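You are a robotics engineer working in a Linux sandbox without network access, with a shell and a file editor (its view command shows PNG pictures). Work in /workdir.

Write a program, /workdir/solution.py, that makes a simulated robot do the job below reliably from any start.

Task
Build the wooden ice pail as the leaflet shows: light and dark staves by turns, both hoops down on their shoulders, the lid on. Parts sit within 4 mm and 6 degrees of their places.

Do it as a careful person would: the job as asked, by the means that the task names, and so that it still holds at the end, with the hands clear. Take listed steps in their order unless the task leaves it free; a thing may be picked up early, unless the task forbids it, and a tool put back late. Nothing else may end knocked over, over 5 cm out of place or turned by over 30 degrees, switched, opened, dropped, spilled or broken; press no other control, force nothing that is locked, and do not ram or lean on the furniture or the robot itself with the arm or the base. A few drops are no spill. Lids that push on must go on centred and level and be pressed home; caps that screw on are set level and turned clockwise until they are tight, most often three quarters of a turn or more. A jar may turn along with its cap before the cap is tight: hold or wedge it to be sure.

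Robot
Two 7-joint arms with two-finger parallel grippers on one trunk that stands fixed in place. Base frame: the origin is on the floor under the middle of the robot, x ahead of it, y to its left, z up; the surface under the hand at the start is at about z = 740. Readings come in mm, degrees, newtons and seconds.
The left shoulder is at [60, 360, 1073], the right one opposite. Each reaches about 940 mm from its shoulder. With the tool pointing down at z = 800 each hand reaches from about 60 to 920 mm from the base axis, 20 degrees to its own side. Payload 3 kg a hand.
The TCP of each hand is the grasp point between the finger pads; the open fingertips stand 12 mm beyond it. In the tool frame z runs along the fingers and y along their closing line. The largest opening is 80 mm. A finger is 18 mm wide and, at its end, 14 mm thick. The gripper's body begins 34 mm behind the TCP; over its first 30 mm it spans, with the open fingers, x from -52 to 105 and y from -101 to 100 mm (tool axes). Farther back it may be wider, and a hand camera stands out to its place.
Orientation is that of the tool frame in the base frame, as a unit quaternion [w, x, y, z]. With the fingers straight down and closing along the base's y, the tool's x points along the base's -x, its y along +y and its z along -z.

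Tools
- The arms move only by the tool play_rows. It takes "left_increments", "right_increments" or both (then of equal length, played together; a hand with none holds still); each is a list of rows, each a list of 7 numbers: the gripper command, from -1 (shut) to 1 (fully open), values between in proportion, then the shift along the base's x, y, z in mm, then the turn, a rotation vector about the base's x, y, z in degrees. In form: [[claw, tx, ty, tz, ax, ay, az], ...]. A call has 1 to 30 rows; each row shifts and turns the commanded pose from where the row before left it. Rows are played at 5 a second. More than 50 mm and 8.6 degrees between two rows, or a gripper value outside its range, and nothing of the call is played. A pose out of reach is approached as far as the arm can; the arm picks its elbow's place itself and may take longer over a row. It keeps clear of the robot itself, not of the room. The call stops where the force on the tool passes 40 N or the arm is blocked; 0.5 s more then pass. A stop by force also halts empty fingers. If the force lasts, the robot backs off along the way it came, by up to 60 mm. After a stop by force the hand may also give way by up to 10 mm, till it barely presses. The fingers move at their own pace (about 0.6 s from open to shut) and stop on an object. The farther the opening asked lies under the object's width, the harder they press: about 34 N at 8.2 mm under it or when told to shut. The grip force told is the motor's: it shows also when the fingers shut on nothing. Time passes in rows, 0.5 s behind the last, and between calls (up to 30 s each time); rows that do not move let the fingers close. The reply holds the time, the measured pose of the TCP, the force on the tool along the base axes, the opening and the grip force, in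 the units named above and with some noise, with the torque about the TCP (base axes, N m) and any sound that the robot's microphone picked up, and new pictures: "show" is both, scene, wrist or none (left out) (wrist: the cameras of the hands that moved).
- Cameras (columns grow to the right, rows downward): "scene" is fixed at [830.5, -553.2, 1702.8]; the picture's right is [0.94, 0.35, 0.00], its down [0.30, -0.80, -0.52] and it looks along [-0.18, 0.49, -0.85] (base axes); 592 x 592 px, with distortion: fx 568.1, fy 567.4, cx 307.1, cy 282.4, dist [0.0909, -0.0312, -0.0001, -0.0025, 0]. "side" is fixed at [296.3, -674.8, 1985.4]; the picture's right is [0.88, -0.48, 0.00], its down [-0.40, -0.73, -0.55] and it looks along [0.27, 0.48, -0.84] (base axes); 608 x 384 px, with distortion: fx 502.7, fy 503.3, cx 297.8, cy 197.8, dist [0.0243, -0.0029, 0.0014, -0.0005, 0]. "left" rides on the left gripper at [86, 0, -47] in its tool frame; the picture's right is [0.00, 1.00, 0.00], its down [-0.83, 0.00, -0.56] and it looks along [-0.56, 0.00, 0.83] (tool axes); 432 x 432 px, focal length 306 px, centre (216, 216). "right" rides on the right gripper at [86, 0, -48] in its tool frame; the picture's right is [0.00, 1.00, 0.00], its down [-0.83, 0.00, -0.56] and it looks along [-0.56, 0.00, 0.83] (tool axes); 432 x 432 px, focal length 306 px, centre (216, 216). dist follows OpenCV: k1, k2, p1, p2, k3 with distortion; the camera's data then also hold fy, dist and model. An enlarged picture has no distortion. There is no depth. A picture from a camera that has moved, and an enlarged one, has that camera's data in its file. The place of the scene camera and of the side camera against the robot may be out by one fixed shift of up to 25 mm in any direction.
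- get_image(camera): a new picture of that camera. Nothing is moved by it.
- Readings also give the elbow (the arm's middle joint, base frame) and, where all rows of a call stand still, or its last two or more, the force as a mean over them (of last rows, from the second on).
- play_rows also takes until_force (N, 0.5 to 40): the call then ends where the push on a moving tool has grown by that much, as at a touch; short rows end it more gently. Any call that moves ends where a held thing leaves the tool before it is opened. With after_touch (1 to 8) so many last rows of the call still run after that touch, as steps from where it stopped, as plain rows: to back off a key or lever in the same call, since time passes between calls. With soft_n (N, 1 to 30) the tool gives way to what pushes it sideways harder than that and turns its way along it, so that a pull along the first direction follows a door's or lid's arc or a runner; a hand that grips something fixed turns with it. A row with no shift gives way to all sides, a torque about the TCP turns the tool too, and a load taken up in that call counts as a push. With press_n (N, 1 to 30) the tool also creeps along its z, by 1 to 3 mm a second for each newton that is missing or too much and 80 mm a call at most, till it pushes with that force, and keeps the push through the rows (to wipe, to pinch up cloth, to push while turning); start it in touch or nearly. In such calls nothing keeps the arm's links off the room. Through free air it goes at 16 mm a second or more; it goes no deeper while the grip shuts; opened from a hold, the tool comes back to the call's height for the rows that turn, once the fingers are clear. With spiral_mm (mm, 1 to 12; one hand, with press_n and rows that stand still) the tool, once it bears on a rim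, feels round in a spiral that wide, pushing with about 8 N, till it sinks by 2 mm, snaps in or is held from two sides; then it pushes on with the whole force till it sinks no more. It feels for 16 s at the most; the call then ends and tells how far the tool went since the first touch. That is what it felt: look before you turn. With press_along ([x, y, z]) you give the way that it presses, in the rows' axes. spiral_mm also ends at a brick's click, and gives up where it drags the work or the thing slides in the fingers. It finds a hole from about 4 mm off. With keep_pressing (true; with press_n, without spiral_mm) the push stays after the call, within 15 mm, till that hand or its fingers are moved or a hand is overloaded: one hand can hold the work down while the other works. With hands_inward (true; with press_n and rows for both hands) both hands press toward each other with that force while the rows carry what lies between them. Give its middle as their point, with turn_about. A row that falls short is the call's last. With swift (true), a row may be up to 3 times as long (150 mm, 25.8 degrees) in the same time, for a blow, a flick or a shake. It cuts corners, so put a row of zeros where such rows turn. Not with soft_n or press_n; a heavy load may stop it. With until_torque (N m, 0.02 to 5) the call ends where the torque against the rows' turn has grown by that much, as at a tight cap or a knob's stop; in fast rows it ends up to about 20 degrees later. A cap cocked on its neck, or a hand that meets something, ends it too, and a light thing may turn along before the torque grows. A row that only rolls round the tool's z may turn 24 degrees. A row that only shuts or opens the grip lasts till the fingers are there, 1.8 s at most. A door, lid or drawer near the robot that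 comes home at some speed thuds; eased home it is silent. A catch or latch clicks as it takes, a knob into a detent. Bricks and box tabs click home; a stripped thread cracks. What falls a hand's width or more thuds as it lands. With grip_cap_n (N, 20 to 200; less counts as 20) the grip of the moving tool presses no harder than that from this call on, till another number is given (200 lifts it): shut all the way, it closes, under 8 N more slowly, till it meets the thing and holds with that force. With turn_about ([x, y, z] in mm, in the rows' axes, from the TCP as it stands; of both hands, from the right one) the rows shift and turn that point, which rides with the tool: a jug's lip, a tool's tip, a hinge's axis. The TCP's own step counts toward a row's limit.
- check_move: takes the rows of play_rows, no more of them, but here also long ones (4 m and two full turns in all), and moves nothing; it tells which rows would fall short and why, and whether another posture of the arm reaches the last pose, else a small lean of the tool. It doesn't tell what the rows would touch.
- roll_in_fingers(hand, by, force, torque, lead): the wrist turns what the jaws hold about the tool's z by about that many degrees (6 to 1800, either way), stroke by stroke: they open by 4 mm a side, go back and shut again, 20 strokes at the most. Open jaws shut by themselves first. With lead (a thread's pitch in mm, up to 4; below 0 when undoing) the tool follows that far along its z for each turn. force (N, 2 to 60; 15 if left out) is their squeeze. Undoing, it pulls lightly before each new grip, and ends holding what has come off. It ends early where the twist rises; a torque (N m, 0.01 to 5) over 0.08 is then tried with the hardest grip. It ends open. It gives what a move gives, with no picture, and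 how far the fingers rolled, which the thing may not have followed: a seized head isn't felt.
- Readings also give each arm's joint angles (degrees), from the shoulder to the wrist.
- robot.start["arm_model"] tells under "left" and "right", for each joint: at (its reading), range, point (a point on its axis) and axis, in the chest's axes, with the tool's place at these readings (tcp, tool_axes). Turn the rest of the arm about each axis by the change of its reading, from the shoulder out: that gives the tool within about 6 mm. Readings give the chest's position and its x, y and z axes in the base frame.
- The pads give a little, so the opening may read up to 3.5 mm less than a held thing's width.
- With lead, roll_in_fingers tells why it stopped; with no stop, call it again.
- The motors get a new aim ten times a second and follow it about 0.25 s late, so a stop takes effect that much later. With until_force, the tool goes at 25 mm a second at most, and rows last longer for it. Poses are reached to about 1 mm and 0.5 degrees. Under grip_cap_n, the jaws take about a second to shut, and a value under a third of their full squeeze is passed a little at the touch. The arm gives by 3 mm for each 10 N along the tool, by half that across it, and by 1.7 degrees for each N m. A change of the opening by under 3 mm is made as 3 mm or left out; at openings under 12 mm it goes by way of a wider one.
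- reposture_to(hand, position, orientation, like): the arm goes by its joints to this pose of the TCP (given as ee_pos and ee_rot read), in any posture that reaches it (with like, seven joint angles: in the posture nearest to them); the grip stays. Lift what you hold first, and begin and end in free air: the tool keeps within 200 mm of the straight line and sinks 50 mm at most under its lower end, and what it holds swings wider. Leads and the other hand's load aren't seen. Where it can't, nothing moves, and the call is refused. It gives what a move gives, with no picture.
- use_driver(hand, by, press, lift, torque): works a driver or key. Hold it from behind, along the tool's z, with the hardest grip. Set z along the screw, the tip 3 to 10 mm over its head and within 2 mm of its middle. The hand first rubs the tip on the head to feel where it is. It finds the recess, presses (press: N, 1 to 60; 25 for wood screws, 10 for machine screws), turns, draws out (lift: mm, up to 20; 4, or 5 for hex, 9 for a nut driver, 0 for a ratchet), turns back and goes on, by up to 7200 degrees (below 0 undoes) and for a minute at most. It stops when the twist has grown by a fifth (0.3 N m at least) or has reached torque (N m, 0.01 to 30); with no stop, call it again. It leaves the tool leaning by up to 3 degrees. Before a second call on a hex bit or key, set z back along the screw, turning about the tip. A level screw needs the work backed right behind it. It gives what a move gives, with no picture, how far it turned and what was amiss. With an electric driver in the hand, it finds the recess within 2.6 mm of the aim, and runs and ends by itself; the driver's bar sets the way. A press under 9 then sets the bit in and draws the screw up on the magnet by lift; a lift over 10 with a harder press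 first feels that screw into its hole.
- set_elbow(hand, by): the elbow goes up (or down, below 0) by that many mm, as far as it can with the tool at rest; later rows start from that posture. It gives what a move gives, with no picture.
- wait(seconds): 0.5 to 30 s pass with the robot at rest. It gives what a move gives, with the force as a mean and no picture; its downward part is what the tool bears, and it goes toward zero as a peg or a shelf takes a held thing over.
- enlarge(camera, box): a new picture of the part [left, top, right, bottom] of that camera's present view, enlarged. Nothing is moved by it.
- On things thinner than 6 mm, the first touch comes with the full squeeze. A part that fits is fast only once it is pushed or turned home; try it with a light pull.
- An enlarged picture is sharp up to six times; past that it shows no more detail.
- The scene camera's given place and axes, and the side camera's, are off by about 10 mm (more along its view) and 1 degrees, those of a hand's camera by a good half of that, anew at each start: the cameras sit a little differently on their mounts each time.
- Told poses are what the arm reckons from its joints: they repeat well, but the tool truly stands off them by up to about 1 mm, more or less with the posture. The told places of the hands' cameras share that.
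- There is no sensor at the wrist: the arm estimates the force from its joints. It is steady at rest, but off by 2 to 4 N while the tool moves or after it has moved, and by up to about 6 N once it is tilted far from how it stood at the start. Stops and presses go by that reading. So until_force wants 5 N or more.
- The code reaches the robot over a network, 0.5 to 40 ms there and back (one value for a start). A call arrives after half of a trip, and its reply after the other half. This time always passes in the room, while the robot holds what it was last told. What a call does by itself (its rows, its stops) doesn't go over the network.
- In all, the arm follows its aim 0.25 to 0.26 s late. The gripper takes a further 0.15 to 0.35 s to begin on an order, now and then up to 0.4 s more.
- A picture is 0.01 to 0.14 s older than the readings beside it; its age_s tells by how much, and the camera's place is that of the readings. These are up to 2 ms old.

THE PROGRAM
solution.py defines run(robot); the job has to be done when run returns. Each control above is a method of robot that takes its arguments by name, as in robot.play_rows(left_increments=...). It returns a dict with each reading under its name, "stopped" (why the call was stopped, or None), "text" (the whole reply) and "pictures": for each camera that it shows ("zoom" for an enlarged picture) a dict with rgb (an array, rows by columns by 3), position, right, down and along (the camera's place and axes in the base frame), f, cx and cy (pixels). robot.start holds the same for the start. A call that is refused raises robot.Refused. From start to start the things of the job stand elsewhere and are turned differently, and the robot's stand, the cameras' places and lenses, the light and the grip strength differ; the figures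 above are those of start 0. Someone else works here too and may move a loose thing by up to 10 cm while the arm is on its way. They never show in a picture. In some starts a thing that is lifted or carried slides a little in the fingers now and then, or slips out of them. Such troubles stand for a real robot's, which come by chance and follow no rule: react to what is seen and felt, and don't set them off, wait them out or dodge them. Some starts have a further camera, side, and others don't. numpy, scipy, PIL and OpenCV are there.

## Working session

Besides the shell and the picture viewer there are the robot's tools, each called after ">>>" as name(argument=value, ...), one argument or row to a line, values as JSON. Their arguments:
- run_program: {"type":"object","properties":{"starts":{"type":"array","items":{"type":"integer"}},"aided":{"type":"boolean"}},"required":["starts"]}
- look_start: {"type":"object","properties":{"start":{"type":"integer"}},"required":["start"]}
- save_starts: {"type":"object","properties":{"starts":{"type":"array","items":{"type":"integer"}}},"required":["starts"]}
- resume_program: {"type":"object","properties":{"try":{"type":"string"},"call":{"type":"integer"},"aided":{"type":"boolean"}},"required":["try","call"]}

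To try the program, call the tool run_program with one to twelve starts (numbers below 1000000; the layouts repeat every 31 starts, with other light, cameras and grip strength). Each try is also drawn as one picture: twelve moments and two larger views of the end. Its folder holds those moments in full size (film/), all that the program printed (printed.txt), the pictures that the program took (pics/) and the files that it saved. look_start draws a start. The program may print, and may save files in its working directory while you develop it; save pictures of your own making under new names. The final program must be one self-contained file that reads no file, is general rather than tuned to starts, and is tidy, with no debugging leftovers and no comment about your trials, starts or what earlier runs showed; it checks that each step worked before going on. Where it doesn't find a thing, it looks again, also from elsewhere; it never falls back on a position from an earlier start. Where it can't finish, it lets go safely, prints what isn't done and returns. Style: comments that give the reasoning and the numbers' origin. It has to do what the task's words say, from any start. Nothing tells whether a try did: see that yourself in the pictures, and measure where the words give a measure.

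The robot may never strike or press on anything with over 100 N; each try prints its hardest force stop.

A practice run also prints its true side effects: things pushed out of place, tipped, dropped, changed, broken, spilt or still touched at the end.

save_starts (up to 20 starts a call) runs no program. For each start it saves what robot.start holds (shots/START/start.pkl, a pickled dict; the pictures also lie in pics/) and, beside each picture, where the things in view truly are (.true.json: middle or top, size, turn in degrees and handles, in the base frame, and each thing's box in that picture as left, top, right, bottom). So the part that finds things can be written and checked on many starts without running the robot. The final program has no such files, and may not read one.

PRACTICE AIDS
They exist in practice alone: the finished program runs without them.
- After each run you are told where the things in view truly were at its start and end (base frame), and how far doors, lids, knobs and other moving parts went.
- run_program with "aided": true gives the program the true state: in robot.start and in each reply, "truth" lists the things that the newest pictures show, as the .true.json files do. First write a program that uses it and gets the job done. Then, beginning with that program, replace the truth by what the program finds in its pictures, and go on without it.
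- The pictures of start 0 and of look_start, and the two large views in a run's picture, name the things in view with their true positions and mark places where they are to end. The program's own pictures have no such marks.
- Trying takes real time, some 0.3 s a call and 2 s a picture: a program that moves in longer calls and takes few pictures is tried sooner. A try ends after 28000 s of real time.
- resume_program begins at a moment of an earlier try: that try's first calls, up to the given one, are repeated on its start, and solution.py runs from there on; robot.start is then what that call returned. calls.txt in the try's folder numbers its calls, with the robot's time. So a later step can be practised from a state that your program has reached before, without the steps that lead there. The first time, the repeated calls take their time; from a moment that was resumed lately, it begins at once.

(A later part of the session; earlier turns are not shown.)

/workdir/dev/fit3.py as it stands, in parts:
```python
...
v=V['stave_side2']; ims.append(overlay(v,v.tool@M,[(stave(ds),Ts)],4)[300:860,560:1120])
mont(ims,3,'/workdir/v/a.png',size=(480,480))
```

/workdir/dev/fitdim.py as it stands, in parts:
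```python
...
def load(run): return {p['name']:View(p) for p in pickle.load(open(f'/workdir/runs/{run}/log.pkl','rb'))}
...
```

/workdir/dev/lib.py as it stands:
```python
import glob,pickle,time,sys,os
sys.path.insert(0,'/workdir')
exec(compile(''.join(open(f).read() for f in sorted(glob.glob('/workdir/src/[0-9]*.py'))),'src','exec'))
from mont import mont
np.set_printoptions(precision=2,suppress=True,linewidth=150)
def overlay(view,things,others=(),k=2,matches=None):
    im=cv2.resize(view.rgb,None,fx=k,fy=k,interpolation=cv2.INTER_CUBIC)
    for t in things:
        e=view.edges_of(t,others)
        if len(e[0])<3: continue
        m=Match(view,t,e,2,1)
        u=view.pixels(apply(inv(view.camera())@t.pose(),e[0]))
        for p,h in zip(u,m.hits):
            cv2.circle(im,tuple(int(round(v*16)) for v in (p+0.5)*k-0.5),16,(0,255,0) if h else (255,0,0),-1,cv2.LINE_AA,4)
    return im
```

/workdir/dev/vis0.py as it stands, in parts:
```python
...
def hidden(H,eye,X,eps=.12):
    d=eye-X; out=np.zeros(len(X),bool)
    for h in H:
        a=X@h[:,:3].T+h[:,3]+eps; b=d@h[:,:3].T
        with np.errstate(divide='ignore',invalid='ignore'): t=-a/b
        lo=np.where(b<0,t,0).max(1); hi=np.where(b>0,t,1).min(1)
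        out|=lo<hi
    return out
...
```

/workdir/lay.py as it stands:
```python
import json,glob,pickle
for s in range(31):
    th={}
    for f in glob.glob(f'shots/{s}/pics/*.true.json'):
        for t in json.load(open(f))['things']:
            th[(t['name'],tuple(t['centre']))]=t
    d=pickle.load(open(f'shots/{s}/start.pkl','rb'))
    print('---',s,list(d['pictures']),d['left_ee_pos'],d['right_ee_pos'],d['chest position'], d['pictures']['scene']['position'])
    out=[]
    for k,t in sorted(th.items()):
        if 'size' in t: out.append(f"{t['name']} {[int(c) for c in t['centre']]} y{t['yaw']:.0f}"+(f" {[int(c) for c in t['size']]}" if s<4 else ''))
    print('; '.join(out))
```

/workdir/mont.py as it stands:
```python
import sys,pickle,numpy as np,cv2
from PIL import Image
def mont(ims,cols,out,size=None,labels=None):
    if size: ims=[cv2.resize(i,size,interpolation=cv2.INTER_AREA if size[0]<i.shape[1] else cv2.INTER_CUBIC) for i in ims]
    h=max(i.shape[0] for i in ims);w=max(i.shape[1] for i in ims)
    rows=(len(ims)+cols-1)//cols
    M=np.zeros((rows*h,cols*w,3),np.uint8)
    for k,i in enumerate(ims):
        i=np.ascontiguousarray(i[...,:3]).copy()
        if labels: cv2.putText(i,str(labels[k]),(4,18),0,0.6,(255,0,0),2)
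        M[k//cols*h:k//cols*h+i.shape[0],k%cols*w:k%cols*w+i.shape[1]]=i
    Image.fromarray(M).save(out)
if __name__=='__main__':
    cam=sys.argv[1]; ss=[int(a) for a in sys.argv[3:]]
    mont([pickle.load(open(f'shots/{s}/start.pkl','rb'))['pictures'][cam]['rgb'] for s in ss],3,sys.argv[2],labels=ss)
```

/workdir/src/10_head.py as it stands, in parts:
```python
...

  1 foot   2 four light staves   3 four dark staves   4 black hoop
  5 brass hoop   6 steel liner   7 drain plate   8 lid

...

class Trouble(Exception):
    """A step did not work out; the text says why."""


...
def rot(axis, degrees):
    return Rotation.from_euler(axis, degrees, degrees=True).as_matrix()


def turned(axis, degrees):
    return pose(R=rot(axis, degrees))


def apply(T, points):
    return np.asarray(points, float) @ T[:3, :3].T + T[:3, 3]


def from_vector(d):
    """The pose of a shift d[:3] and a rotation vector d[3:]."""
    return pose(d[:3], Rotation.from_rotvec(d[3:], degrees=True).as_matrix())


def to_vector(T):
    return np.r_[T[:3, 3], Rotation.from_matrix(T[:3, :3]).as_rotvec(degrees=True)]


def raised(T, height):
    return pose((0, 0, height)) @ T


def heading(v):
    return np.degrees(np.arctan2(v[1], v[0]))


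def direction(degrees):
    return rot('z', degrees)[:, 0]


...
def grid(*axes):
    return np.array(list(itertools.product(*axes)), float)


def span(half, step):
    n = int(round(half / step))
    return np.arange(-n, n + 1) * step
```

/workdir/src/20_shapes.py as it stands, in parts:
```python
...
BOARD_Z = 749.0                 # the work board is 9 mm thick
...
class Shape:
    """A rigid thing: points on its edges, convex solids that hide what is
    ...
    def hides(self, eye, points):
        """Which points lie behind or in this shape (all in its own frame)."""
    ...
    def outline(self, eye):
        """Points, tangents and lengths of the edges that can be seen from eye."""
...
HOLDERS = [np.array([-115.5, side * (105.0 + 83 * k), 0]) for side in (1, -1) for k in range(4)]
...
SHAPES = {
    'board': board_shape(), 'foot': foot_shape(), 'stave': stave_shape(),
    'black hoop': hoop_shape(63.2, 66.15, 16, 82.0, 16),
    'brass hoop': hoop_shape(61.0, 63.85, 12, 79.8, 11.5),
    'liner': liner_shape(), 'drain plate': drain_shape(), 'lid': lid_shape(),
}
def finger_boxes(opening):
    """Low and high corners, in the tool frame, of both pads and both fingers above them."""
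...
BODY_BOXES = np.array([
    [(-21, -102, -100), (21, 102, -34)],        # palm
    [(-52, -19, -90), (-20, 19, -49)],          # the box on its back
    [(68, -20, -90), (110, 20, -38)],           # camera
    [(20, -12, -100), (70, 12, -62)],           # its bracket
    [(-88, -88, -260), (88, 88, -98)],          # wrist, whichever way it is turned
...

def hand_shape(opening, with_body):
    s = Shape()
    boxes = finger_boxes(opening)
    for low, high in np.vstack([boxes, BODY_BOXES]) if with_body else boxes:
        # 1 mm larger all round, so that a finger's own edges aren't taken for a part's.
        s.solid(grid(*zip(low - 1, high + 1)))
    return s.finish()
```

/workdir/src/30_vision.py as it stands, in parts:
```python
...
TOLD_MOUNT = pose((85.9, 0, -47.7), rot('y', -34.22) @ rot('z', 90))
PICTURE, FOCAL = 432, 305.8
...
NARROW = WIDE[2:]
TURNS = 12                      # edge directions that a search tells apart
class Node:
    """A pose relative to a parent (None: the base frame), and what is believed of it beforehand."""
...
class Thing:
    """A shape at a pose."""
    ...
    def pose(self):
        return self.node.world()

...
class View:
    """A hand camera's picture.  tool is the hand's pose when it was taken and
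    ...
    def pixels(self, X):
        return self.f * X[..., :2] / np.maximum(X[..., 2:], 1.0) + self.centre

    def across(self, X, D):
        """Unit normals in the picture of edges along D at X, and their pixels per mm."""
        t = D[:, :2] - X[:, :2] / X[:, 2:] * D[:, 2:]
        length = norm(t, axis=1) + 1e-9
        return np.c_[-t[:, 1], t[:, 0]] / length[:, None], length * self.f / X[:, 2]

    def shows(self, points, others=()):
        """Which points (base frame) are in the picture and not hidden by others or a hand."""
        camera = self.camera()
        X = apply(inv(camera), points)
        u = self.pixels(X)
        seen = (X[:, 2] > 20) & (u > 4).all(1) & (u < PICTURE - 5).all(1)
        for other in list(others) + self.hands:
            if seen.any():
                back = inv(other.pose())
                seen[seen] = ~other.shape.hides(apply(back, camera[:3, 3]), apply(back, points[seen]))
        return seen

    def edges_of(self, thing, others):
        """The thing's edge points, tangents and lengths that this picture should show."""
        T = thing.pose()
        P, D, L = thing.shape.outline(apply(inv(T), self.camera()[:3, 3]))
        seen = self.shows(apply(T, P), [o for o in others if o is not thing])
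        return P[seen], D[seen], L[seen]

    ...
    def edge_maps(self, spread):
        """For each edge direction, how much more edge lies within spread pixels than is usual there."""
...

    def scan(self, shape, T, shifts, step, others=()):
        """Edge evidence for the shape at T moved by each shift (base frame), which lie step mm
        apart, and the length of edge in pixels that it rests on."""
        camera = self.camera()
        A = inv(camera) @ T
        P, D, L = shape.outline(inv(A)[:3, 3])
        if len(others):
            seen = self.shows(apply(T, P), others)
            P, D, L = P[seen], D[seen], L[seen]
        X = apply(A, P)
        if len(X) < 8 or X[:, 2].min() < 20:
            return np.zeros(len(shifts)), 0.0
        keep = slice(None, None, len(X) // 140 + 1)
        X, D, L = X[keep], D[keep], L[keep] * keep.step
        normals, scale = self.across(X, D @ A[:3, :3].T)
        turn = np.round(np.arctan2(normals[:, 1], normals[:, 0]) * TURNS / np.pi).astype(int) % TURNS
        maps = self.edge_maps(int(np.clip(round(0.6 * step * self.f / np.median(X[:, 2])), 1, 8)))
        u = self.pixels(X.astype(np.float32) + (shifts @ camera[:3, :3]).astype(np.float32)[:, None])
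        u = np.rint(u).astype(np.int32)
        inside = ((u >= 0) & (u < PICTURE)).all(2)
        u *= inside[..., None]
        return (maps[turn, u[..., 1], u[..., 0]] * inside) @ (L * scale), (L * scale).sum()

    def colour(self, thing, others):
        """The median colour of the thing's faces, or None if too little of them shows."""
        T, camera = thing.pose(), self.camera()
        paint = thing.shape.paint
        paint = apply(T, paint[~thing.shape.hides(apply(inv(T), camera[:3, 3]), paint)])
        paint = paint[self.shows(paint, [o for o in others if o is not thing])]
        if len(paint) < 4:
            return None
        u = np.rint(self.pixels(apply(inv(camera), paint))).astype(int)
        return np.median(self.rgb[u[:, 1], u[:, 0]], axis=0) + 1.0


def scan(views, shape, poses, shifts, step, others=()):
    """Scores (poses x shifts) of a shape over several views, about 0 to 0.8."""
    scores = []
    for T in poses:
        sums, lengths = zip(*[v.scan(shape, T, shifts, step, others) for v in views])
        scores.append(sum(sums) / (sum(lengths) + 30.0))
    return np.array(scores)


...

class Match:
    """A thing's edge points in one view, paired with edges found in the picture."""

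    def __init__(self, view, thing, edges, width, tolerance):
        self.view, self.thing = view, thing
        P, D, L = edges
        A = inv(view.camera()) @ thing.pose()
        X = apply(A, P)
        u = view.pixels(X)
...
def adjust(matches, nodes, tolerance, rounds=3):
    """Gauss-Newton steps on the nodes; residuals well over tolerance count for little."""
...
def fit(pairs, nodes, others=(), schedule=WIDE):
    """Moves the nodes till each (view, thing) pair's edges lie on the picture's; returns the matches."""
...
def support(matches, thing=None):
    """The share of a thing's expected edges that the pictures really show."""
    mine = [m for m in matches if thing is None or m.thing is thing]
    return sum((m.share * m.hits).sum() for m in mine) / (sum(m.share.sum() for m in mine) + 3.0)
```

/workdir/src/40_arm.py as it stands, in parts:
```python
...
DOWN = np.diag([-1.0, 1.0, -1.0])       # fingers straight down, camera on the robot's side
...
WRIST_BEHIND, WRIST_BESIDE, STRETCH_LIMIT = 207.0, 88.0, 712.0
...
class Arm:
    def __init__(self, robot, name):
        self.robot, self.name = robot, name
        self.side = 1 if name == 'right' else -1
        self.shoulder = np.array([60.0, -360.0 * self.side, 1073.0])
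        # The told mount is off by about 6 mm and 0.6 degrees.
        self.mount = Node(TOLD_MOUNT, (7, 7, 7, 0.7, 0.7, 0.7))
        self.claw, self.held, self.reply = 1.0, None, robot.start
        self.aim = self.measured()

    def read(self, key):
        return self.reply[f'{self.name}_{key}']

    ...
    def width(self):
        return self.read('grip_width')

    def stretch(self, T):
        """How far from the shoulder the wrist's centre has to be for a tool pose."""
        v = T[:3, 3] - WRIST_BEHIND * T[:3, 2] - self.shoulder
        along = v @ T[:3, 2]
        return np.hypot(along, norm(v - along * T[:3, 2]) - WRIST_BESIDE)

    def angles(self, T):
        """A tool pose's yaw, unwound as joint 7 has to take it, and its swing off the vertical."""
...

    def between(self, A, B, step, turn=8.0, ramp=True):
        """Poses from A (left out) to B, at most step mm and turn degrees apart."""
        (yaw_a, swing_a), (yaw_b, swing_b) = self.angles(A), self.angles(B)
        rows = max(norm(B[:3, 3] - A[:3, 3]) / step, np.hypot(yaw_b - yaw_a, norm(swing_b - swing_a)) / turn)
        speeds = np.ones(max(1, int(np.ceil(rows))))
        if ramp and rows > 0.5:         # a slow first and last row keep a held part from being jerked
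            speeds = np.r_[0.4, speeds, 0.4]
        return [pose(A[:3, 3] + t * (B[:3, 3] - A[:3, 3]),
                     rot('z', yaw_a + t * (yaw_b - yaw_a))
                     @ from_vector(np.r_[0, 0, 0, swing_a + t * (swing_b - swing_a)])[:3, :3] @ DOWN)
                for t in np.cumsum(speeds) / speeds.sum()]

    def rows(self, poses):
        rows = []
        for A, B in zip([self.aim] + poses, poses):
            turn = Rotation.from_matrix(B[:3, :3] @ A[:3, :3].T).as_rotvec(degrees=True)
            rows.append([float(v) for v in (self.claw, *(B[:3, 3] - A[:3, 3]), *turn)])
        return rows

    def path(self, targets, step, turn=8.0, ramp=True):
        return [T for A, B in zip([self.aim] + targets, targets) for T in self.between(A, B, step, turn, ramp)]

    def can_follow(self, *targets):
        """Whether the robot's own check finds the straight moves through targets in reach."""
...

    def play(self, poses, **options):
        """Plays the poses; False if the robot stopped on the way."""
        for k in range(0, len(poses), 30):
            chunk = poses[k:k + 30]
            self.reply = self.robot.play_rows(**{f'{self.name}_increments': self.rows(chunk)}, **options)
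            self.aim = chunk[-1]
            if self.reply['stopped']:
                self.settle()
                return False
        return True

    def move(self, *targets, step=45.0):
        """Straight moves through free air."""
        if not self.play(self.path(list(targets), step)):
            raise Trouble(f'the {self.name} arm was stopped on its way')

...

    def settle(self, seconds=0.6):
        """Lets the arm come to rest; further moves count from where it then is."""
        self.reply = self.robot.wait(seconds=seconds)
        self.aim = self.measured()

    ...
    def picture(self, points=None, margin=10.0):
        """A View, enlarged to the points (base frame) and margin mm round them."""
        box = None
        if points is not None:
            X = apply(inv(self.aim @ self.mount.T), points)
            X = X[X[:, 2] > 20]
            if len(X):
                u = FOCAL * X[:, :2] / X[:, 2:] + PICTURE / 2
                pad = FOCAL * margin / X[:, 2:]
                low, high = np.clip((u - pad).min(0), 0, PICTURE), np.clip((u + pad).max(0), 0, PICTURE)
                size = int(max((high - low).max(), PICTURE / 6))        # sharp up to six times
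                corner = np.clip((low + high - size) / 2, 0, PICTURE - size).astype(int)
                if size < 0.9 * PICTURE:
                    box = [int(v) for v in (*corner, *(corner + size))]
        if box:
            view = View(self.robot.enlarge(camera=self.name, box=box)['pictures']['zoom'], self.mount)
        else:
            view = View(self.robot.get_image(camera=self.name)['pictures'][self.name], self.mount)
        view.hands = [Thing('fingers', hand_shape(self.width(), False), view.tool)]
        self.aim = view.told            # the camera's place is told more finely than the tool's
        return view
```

```bash
cd /workdir; python - <<'EOF'
import re
s=open('src/30_vision.py').read()
a=s.index("    def scan(self, shape, T, shifts")
b=s.index("    def colour(self")
s=s[:a]+'''    def scan(self, shape, T, shifts, step, others):
        """Edge evidence for the shape at T moved by each shift (base frame), which lie step mm
        apart, and the length of edge in pixels that it rests on."""
        camera = self.camera()
        A = inv(camera) @ T
        middle = apply(A, shape.middle)
        slack = self.f * (shape.radius + norm(shifts, axis=1).max()) / max(middle[2], 1.0)
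        if middle[2] < 40 or abs(self.pixels(middle) - PICTURE / 2).max() > PICTURE / 2 + slack:
            return 0.0, 0.0
        P, D, L = shape.outline(inv(A)[:3, 3])
        X = apply(A, P)
        keep = np.flatnonzero((X[:, 2] > 20) & self.unhidden(apply(T, P), others))
        if len(keep) < 8:
            return 0.0, 0.0
        every = len(keep) // 140 + 1
        X, D, L = X[keep[::every]], D[keep[::every]], L[keep[::every]] * every
        normals, scale = self.across(X, D @ A[:3, :3].T)
        turn = np.round(np.arctan2(normals[:, 1], normals[:, 0]) * TURNS / np.pi).astype(int) % TURNS
        maps = self.edge_maps(int(np.clip(round(0.6 * step * self.f / np.median(X[:, 2])), 1, 8)))
        u = self.pixels(X.astype(np.float32) + (shifts @ camera[:3, :3]).astype(np.float32)[:, None])
        u = np.rint(u).astype(np.int32)
        inside = ((u >= 0) & (u < PICTURE)).all(2)
        u *= inside[..., None]
        return (maps[turn, u[..., 1], u[..., 0]] * inside) @ (L * scale), inside @ (L * scale)

'''+s[b:]
a=s.index("    def shows(self")
b=s.index("    def edges_of(self")
s=s[:a]+'''    def unhidden(self, points, others):
        """Which points (base frame) are hidden neither by others nor by the fingers."""
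        eye = self.camera()[:3, 3]
        seen = np.ones(len(points), bool)
        for other in list(others) + self.hands:
            if seen.any():
                back = inv(other.pose())
                seen[seen] = ~other.shape.hides(apply(back, eye), apply(back, points[seen]))
        return seen

    def shows(self, points, others=()):
        """Which points are in the picture and not hidden."""
        X = apply(inv(self.camera()), points)
        u = self.pixels(X)
        seen = (X[:, 2] > 20) & (u > 4).all(1) & (u < PICTURE - 5).all(1)
        seen[seen] = self.unhidden(points[seen], others)
        return seen

'''+s[b:]
a=s.index("def scan(views")
b=s.index("class Match")
s=s[:a]+'''def search(views, shape, poses, half, step, others=(), count=1):
    """Tries each pose, shifted over the table by up to half (x, y) in steps.  Returns the
    best-scoring places, each well apart from the better ones."""
    # What shows of a shape changes with its place, so a wide area is searched tile by tile.
    tiles = np.ceil(np.array(half) / 65.0).astype(int)
    reach = np.array(half) / tiles
    shifts = grid(span(reach[0], step), span(reach[1], step), [0])
    found = []
    for tile in grid(*[(2 * np.arange(n) - n + 1) * r for n, r in zip(tiles, reach)], [0]):
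        for T in poses:
            T = pose(tile) @ T
            sums, lengths = zip(*[v.scan(shape, T, shifts, step, others) for v in views])
            # The added length keeps a few edges at a picture's border from scoring well.
            scores = sum(sums, np.zeros(len(shifts))) / (sum(lengths) + 250.0)
            found.append((scores.max(), pose(shifts[scores.argmax()]) @ T))
    best = []
    for _, T in sorted(found, key=lambda entry: -entry[0]):
        if len(best) < count and all(norm(T[:3, 3] - U[:3, 3]) > 2.5 * step for U in best):
            best.append(T)
    return best


'''+s[b:]
open('src/30_vision.py','w').write(s)
EOF
cat > dev/t1.py <<'EOF'
from lib import *
log,truth=pickle.load(open('/workdir/runs/007_start11/log.pkl','rb'))
mounts={n:Node(TOLD_MOUNT,(7,7,7,.7,.7,.7)) for n in('left','right')}
V=[View(p,mounts[k['camera']]) for k,p in log]
for v in V: v.hands=[Thing('f',hand_shape(80,False),v.tool)]
t=time.time()
P=[pose((760,0,BOARD_Z),rot('z',a)) for a in np.arange(0,45,7.5)]
r=search(V[:4],SHAPES['foot'],P,(180,250),8,count=3)
print([to_vector(T).round(0) for T in r],time.time()-t)
ON=(30,30,.3,.1,.1,20)
foot=Thing('foot',SHAPES['foot'],Node(r[0],ON))
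ms=[]
for v in V[4:]:
    T=search([v],foot.shape,[foot.pose()@turned('z',a) for a in span(8,4)],(24,24),3)[0]
    own=Thing('foot',foot.shape,Node(T,(10,10,10,1,1,5)))
    m=fit([(v,own)],[own.node])
    print(to_vector(T),to_vector(own.pose()),support(m))
    for x in m: x.thing=foot
    ms+=m
nodes=[foot.node]+list(mounts.values())+[v.tool for v in V[4:]]
adjust(ms,nodes,100,5)
adjust(ms,nodes,2,3)
m=fit([(v,foot) for v in V[4:]],nodes,schedule=NARROW)
print(support(m),to_vector(foot.pose()),time.time()-t)
for n in mounts.values(): print(to_vector(inv(TOLD_MOUNT)@n.T))
for v in V[4:]: print(to_vector(inv(v.told)@v.tool.T))
things=[foot]
T=search(V[:4],SHAPES['board'],[pose((760,0,BOARD_Z),rot('z',a)) for a in span(6,1)],(64,128),6)[0]
board=Thing('board',SHAPES['board'],Node(T,ON))
m=fit([(v,board) for v in V[:4]],[board.node],things); print('board',to_vector(board.pose()),support(m),time.time()-t)
st=[Thing('stave',SHAPES['stave'],Node(board.pose()@pose(h+[6.5,0,0],rot('z',180)),(2,4,.3,.3,.3,2))) for h in HOLDERS]
things+=st+[board]
m=fit([(v,s) for v in V[:4] for s in st],[s.node for s in st],things)
for s in st: print(to_vector(s.pose()),round(support(m,s),2),[v.colour(s,things) for v in V[:4]])
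print([v.colour(board,things) for v in V[:4]],time.time()-t)
for name,yaws in(('liner',[0]),('lid',[0]),('drain plate',[0]),('black hoop',np.arange(0,45,7.5)),('brass hoop',np.arange(0,45,7.5))):
    sh=SHAPES[name]
    c=search(V[:4],sh,[board.pose()@turned('z',a) for a in yaws],(250,520),7,count=4)
    best=[]
    for T in c:
        for a in ([0] if len(yaws)==1 else (0,45,90,135)):
            th=Thing(name,sh,Node(T@turned('z',a),ON))
            m=fit([(v,th) for v in V[:4]],[th.node],things)
            best.append((support(m),th))
    best.sort(key=lambda e:-e[0])
    print(name,[(round(s,2),to_vector(th.pose())[[0,1,5]].round(0)) for s,th in best[:5]],time.time()-t)
    print('   ',[v.colour(best[0][1],things) for v in V[:4]])
    things.append(best[0][1])
mont([overlay(v,things,things,1.5 and 2)[::-1,::-1] for v in V[:4]],2,'/workdir/v/a.png',size=(640,640))
EOF
cd dev; python t1.py
```

```text
[array([768., -78., 749.,   0.,   0.,   0.]), array([ 832., -236.,  749.,    0.,    0.,   30.]), array([760., 102., 749.,   0.,   0.,  30.])] 1.9597713947296143
[768.  -75.5 749.    0.    0.    0. ] [766.68 -76.75 748.06  -0.13   0.19   0.16] 0.9663299663299664
[768.  -78.5 749.    0.    0.    0. ] [767.   -79.31 748.26  -0.05  -0.06   0.13] 0.9504950495049505
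[765.  -78.5 749.    0.    0.    0. ] [767.02 -80.05 747.66  -0.16   0.04   0.07] 0.9543859649122807
[768.  -81.5 749.    0.    0.    0. ] [769.96 -80.65 747.82   0.13  -0.08   0.11] 0.9484536082474226
[768.  -78.5 749.    0.    0.    0. ] [772.74 -82.1  741.17   0.29  -0.07   0.18] 0.9764309764309764
[768.  -78.5 749.    0.    0.    0. ] [773.12 -76.99 740.39   0.22   0.28   0.05] 0.9396825396825397
[771.  -78.5 749.    0.    0.    0. ] [776.23 -76.38 742.3    0.19   0.24   0.18] 0.9663299663299664
[771.  -78.5 749.    0.    0.    0. ] [771.06 -72.42 741.46  -0.06   0.4    0.19] 0.9528619528619529
0.9665537679932261 [769.36 -77.77 748.99   0.01   0.05   0.03] 3.6905648708343506
[ 2.86  2.17 -0.02  0.14 -0.02  0.11]
[ 2.71  0.97 -9.34 -0.11 -0.29 -0.11]
[ 0.04 -0.19  0.11 -0.03  0.01  0.03]
[-0.12 -0.1   0.07  0.03 -0.01 -0.  ]
[ 0.    0.16 -0.06 -0.05 -0.02 -0.  ]
[ 0.05  0.15 -0.13  0.04  0.02 -0.02]
[-0.11  0.14 -0.04 -0.01  0.01  0.01]
[-0.03 -0.12  0.    0.01 -0.01 -0.01]
[ 0.01  0.11 -0.17 -0.02 -0.01 -0.01]
[ 0.18 -0.11  0.13  0.03  0.    0.01]
board [739.17 -77.8  748.46   0.07   0.16   0.02] 0.9420550182630492 4.6787192821502686
[629.99  27.85 748.81   0.2   -0.09 179.63] 0.96 [array([133., 106.,  81.]), array([196., 162., 133.]), array([95., 67., 46.]), None]
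[630.4  110.63 748.68   0.3   -0.19 179.94] 0.9 [array([117. ,  91.5,  66.5]), array([193. , 158. , 129.5]), None, None]
[ 630.43  193.62  748.87   -0.27    0.18 -179.91] 0.96 [array([123.,  97.,  70.]), array([162. , 131. , 101.5]), None, None]
[630.15 276.72 749.05   0.45  -0.11 179.8 ] 0.94 [array([142.5, 110. ,  74.5]), array([190. , 155.5, 126.5]), None, None]
[ 629.95 -182.55  748.82    0.1    -0.13  179.84] 0.95 [None, None, array([78.5, 54. , 43.5]), array([137., 106.,  96.])]
[ 630.02 -265.58  748.71   -0.1     0.11 -179.97] 0.95 [None, None, array([79. , 54.5, 43. ]), array([139. , 108. , 101.5])]
[ 629.99 -348.69  748.62   -0.18    0.07 -179.89] 0.97 [None, None, array([89. , 59.5, 48.5]), array([144., 111., 104.])]
[ 629.98 -431.75  748.49   -0.19    0.1  -179.77] 0.96 [None, None, array([91.5, 61. , 48. ]), array([150., 112., 100.])]
[array([126., 131., 145.]), array([130., 135., 150.]), array([160. , 152. , 162.5]), array([160., 152., 162.])] 4.871912002563477
liner [(np.float64(0.96), array([734., 134., -17.])), (np.float64(0.58), array([761., 287.,   5.])), (np.float64(0.56), array([ 759., -405.,   -8.])), (np.float64(0.46), array([ 739., -115.,    2.]))] 5.964832782745361
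    [array([ 97. ,  98.5, 106.5]), array([73.5, 76.5, 85. ]), None, None]
lid [(np.float64(0.95), array([ 841., -236.,   -5.])), (np.float64(0.56), array([ 791., -446.,   -3.])), (np.float64(0.52), array([788., 305., -20.])), (np.float64(0.4), array([778., -68.,  -1.]))] 6.403772354125977
    [None, None, array([256., 225., 208.]), array([248. , 210.5, 187. ])]
drain plate [(np.float64(0.94), array([580., -68.,  -5.])), (np.float64(0.61), array([990., -81.,  24.])), (np.float64(0.32), array([780., -81.,   3.])), (np.float64(0.29), array([ 842., -238.,    1.]))] 6.756515979766846
    [None, None, array([255. , 251. , 247.5]), array([248. , 232. , 232.5])]
black hoop [(np.float64(0.88), array([796., 299.,   5.])), (np.float64(0.87), array([796., 299.,   4.])), (np.float64(0.81), array([796., 299.,  95.])), (np.float64(0.81), array([796., 299.,  95.])), (np.float64(0.8), array([796., 299., 140.]))] 8.848199367523193
    [array([40., 38., 42.]), array([48., 51., 51.]), None, None]
brass hoop [(np.float64(0.96), array([ 792., -459.,   72.])), (np.float64(0.9), array([ 792., -459.,  117.])), (np.float64(0.89), array([ 792., -459.,   27.])), (np.float64(0.88), array([ 792., -459.,  162.])), (np.float64(0.72), array([798., 296.,   4.]))] 10.919453382492065
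    [None, None, array([109.,  78.,  49.]), array([107.,  74.,  45.])]
```

View /workdir/v/a.png

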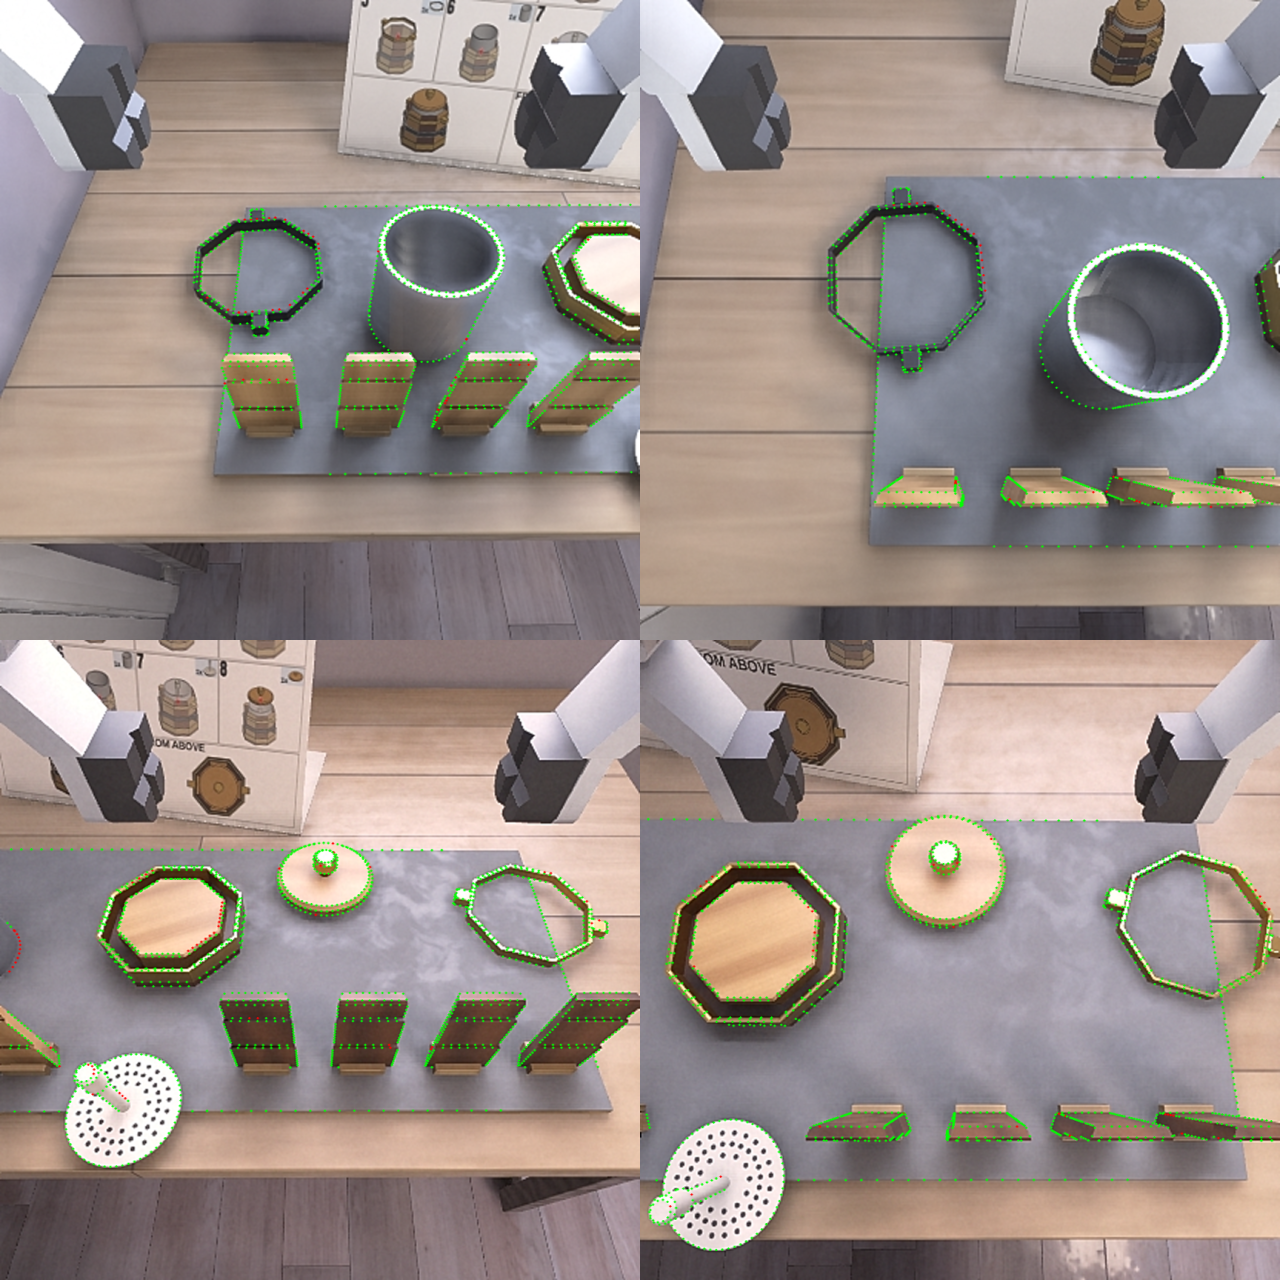

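```bash
cd /workdir; python - <<'EOF'
s=open('src/40_arm.py').read()
a=s.index("    def between(self")
b=s.index("    def rows(self")
s=s[:a]+'''    def between(self, A, B, step, turn):
        """Poses from A (left out) to B, at most step mm and turn degrees apart.  The swing turns
        along with the yaw, so a part that is upright at both ends is upright all the way."""
        (yaw_a, swing_a), (yaw_b, swing_b) = self.angles(A), self.angles(B)
        rows = max(norm(B[:3, 3] - A[:3, 3]) / step, (abs(yaw_b - yaw_a) + norm(swing_b - swing_a)) / turn)
        return [pose(A[:3, 3] + t * (B[:3, 3] - A[:3, 3]),
                     rot('z', yaw_a + t * (yaw_b - yaw_a))
                     @ from_vector(np.r_[0, 0, 0, swing_a + t * (swing_b - swing_a)])[:3, :3] @ DOWN)
                for t in np.linspace(0, 1, max(1, int(np.ceil(rows))) + 1)[1:]]

    def path(self, targets, step, turn=8.0, start=None):
        starts = [self.aim if start is None else start] + list(targets)
        return [T for A, B in zip(starts, targets) for T in self.between(A, B, step, turn)]

    def within_reach(self, T, limit=STRETCH_LIMIT - 15):
        """The pose, drawn level towards the shoulder as far as the arm needs."""
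        while self.stretch(T) > limit and norm((T[:3, 3] - self.shoulder)[:2]) > 300:
            T = pose(-4 * direction(heading(T[:3, 3] - self.shoulder))) @ T
        return T

    def route(self, A, B, height):
        """Corners of a way from A up to a height of the TCP, across, and down to B."""
        up, over = (raised(T, max(0.0, height - T[2, 3])) for T in (A, B))
        across = [self.within_reach(T) for T in self.between(up, over, 90.0, 24.0)[:-1]]
        return [up] + across + [over, B]

'''+s[b:]
a=s.index("    def path(self, targets, step, turn=8.0, ramp=True)")
b=s.index("    def play(self")
s=s[:a]+'''    def can_follow(self, targets):
        """Whether the robot's own check finds the straight moves through targets in reach."""
        rows = self.rows(self.path(targets, 400.0, 60.0))
        try:
            return 'every row is in reach' in self.robot.check_move(**{f'{self.name}_increments': rows})['text']
        except self.robot.Refused:      # more rows or turns than one check takes: the model has to do
            return True

'''+s[b:]
a=s.index("    def move(self")
b=s.index("    def settle(self")
s=s[:a]+'''    def move(self, *targets, step=40.0):
        """Straight moves through free air, begun and ended gently so that a held part isn't jerked."""
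        corners = [self.aim] + self.path(targets, step)
        corners = corners[:1] + [B for A, B in zip(corners, corners[1:]) if norm(to_vector(inv(A) @ B)) > 0.01]
        poses = []
        for k, (A, B) in enumerate(zip(corners, corners[1:])):
            poses += self.between(A, B, step / 2.5, 3.5) if k in (0, len(corners) - 2) else [B]
        if not self.play(poses):
            raise Setback(f'the {self.name} arm was stopped on its way: {self.stopped}')

    def feel(self, target, force, step=4.0):
        """A slow straight move that ends at a touch; True if nothing was touched."""
        return self.play(self.path([target], step, 1.0), until_force=force)

'''+s[b:]
s=s.replace("""            self.aim = chunk[-1]
            if self.reply['stopped']:
""","""            self.aim, self.stopped = chunk[-1], self.reply['stopped']
            if self.stopped:
""")
s=s.replace("self.claw, self.held, self.reply = 1.0, None, robot.start","self.claw, self.held, self.reply, self.stopped = 1.0, None, robot.start, None")
s=s.replace('''        """A View, enlarged to the points (base frame) and margin mm round them."""
        box = None
''','''        """A View from the arm at rest, enlarged to the points (base frame) and margin mm round them."""
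        self.settle()
        box = None
''')
s=s.replace('''more finely than the tool's
        return view''','''more finely than the tool's
        if self.held:
            self.held.node.parent = view.tool
        return view''')
open('src/40_arm.py','w').write(s)
s=open('src/10_head.py').read()
s=s.replace('''class Trouble(Exception):
    """A step did not work out; the text says why."""
''','''class Setback(Exception):
    """A try at a step did not work out; the text says why."""
''')
open('src/10_head.py','w').write(s)
s=open('src/20_shapes.py').read()
s=s.replace('''def hand_shape(opening, with_body):
    s = Shape()
    boxes = finger_boxes(opening)
    for low, high in np.vstack([boxes, BODY_BOXES]) if with_body else boxes:
''','''def fingers_shape(opening):
    s = Shape()
    for low, high in finger_boxes(opening):
''')
open('src/20_shapes.py','w').write(s)
s=open('src/40_arm.py').read()
s=s.replace("hand_shape(self.width(), False)","fingers_shape(self.width())")
open('src/40_arm.py','w').write(s)
EOF
python lay.py | grep -v '^---' | grep -o 'pail lid \[[^]]*\]' | sort | tail -8; python - <<'EOF'
import json,glob
for s in (0,1,6,14,25):
    for f in sorted(glob.glob(f'/workdir/shots/{s}/pics/*scene*.true.json')):
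        for t in json.load(open(f))['things']:
            if 'leaf' in t['name'] or 'board' in t['name'] or 'lever' in t['name'] or 'size' not in t: print(s,{k:v for k,v in t.items() if k!='box'})
EOF
cat dev/reach.py
```

```text
pail lid [847, -100, 770]
pail lid [848, -240, 770]
pail lid [851, -130, 770]
pail lid [857, -198, 770]
pail lid [859, -182, 770]
pail lid [880, -236, 770]
pail lid [882, -84, 770]
pail lid [907, -178, 770]
0 {'name': 'door lever', 'centre': [389.0, 622.0, 1021.0], 'handles': [[358.0, 544.0, 1022.0]], 'moves': 'turns', 'axis': [0.0, -1.0, 0.0], 'pivot': [428.0, 602.0, 1020.0], 'now': -0.0, 'shut_open': [0.0, 40.0]}
0 {'name': 'grey work board', 'centre': [740.0, -28.0, 750.0], 'size': [800.0, 320.0, 21.0], 'yaw': -90.0, 'tilt': 0, 'foot_top_z': [740.0, 761.0]}
1 {'name': 'grey work board', 'centre': [740.0, 72.0, 750.0], 'size': [800.0, 320.0, 21.0], 'yaw': -90.0, 'tilt': 0, 'foot_top_z': [740.0, 761.0]}
6 {'name': 'grey work board', 'centre': [778.0, -78.0, 750.0], 'size': [800.0, 320.0, 21.0], 'yaw': -90.0, 'tilt': 0, 'foot_top_z': [740.0, 761.0]}
6 {'name': 'door lever', 'centre': [439.0, 572.0, 1021.0], 'handles': [[408.0, 494.0, 1022.0]], 'moves': 'turns', 'axis': [0.0, -1.0, 0.0], 'pivot': [478.0, 552.0, 1020.0], 'now': -0.0, 'shut_open': [0.0, 40.0]}
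14 {'name': 'door', 'centre': [150.0, 722.0, 999.0], 'handles': [[422.0, 642.0, 978.0]], 'moves': 'turns', 'axis': [0.0, 0.0, -1.0], 'pivot': [-242.0, 698.0, 1000.0], 'now': 0.0, 'shut_open': [0.0, 100.0]}
14 {'name': 'door lever', 'centre': [439.0, 722.0, 1021.0], 'handles': [[408.0, 644.0, 1022.0]], 'moves': 'turns', 'axis': [0.0, -1.0, 0.0], 'pivot': [478.0, 702.0, 1020.0], 'now': -0.0, 'shut_open': [0.0, 40.0]}
25 {'name': 'grey work board', 'centre': [740.0, 72.0, 750.0], 'size': [800.0, 320.0, 21.0], 'yaw': -90.0, 'tilt': 0, 'foot_top_z': [740.0, 761.0]}
25 {'name': 'door lever', 'centre': [389.0, 722.0, 1021.0], 'handles': [[358.0, 644.0, 1022.0]], 'moves': 'turns', 'axis': [0.0, -1.0, 0.0], 'pivot': [428.0, 702.0, 1020.0], 'now': -0.0, 'shut_open': [0.0, 40.0]}
import numpy as np
S={'left':np.array([60,360,1073.]),'right':np.array([60,-360,1073.])}
def stretch(h,p,z):
    v=p-207*z-S[h]; a=v@z
    return np.hypot(a,np.linalg.norm(v-a*z)-88)
def slot(h,x,y,b,tm):
    n=np.array([np.cos(b),np.sin(b),0]);t=np.array([-n[1],n[0],0]); best=1e9
    for f in np.radians(np.arange(-tm,tm+1,5)):
        z=np.sin(f)*t-[0,0,np.cos(f)]
        best=min(best,max(stretch(h,np.array([x,y,860])+57*n,z),stretch(h,np.array([x,y,885 if h=='left' else 975])+(57 if h=='left' else 62)*n,z)))
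    return best
def worst(x,y,yaw,tm):
    return max(slot(h,x,y,np.radians(yaw+o+90*k),tm) for h,o in(('left',0),('right',45)) for k in range(4))
for tm in(0,15,30):
    print('tilt',tm)
    for y in(-80,-28,0,30,75):
        print(y,' '.join(f"x{x}:{min(worst(x,y,0,tm),worst(x,y,45,tm)):.0f}/"+"%.0f@%d"%min((worst(x,y,a,tm),a) for a in range(0,90,10)) for x in(690,720,745,770,820)))
```

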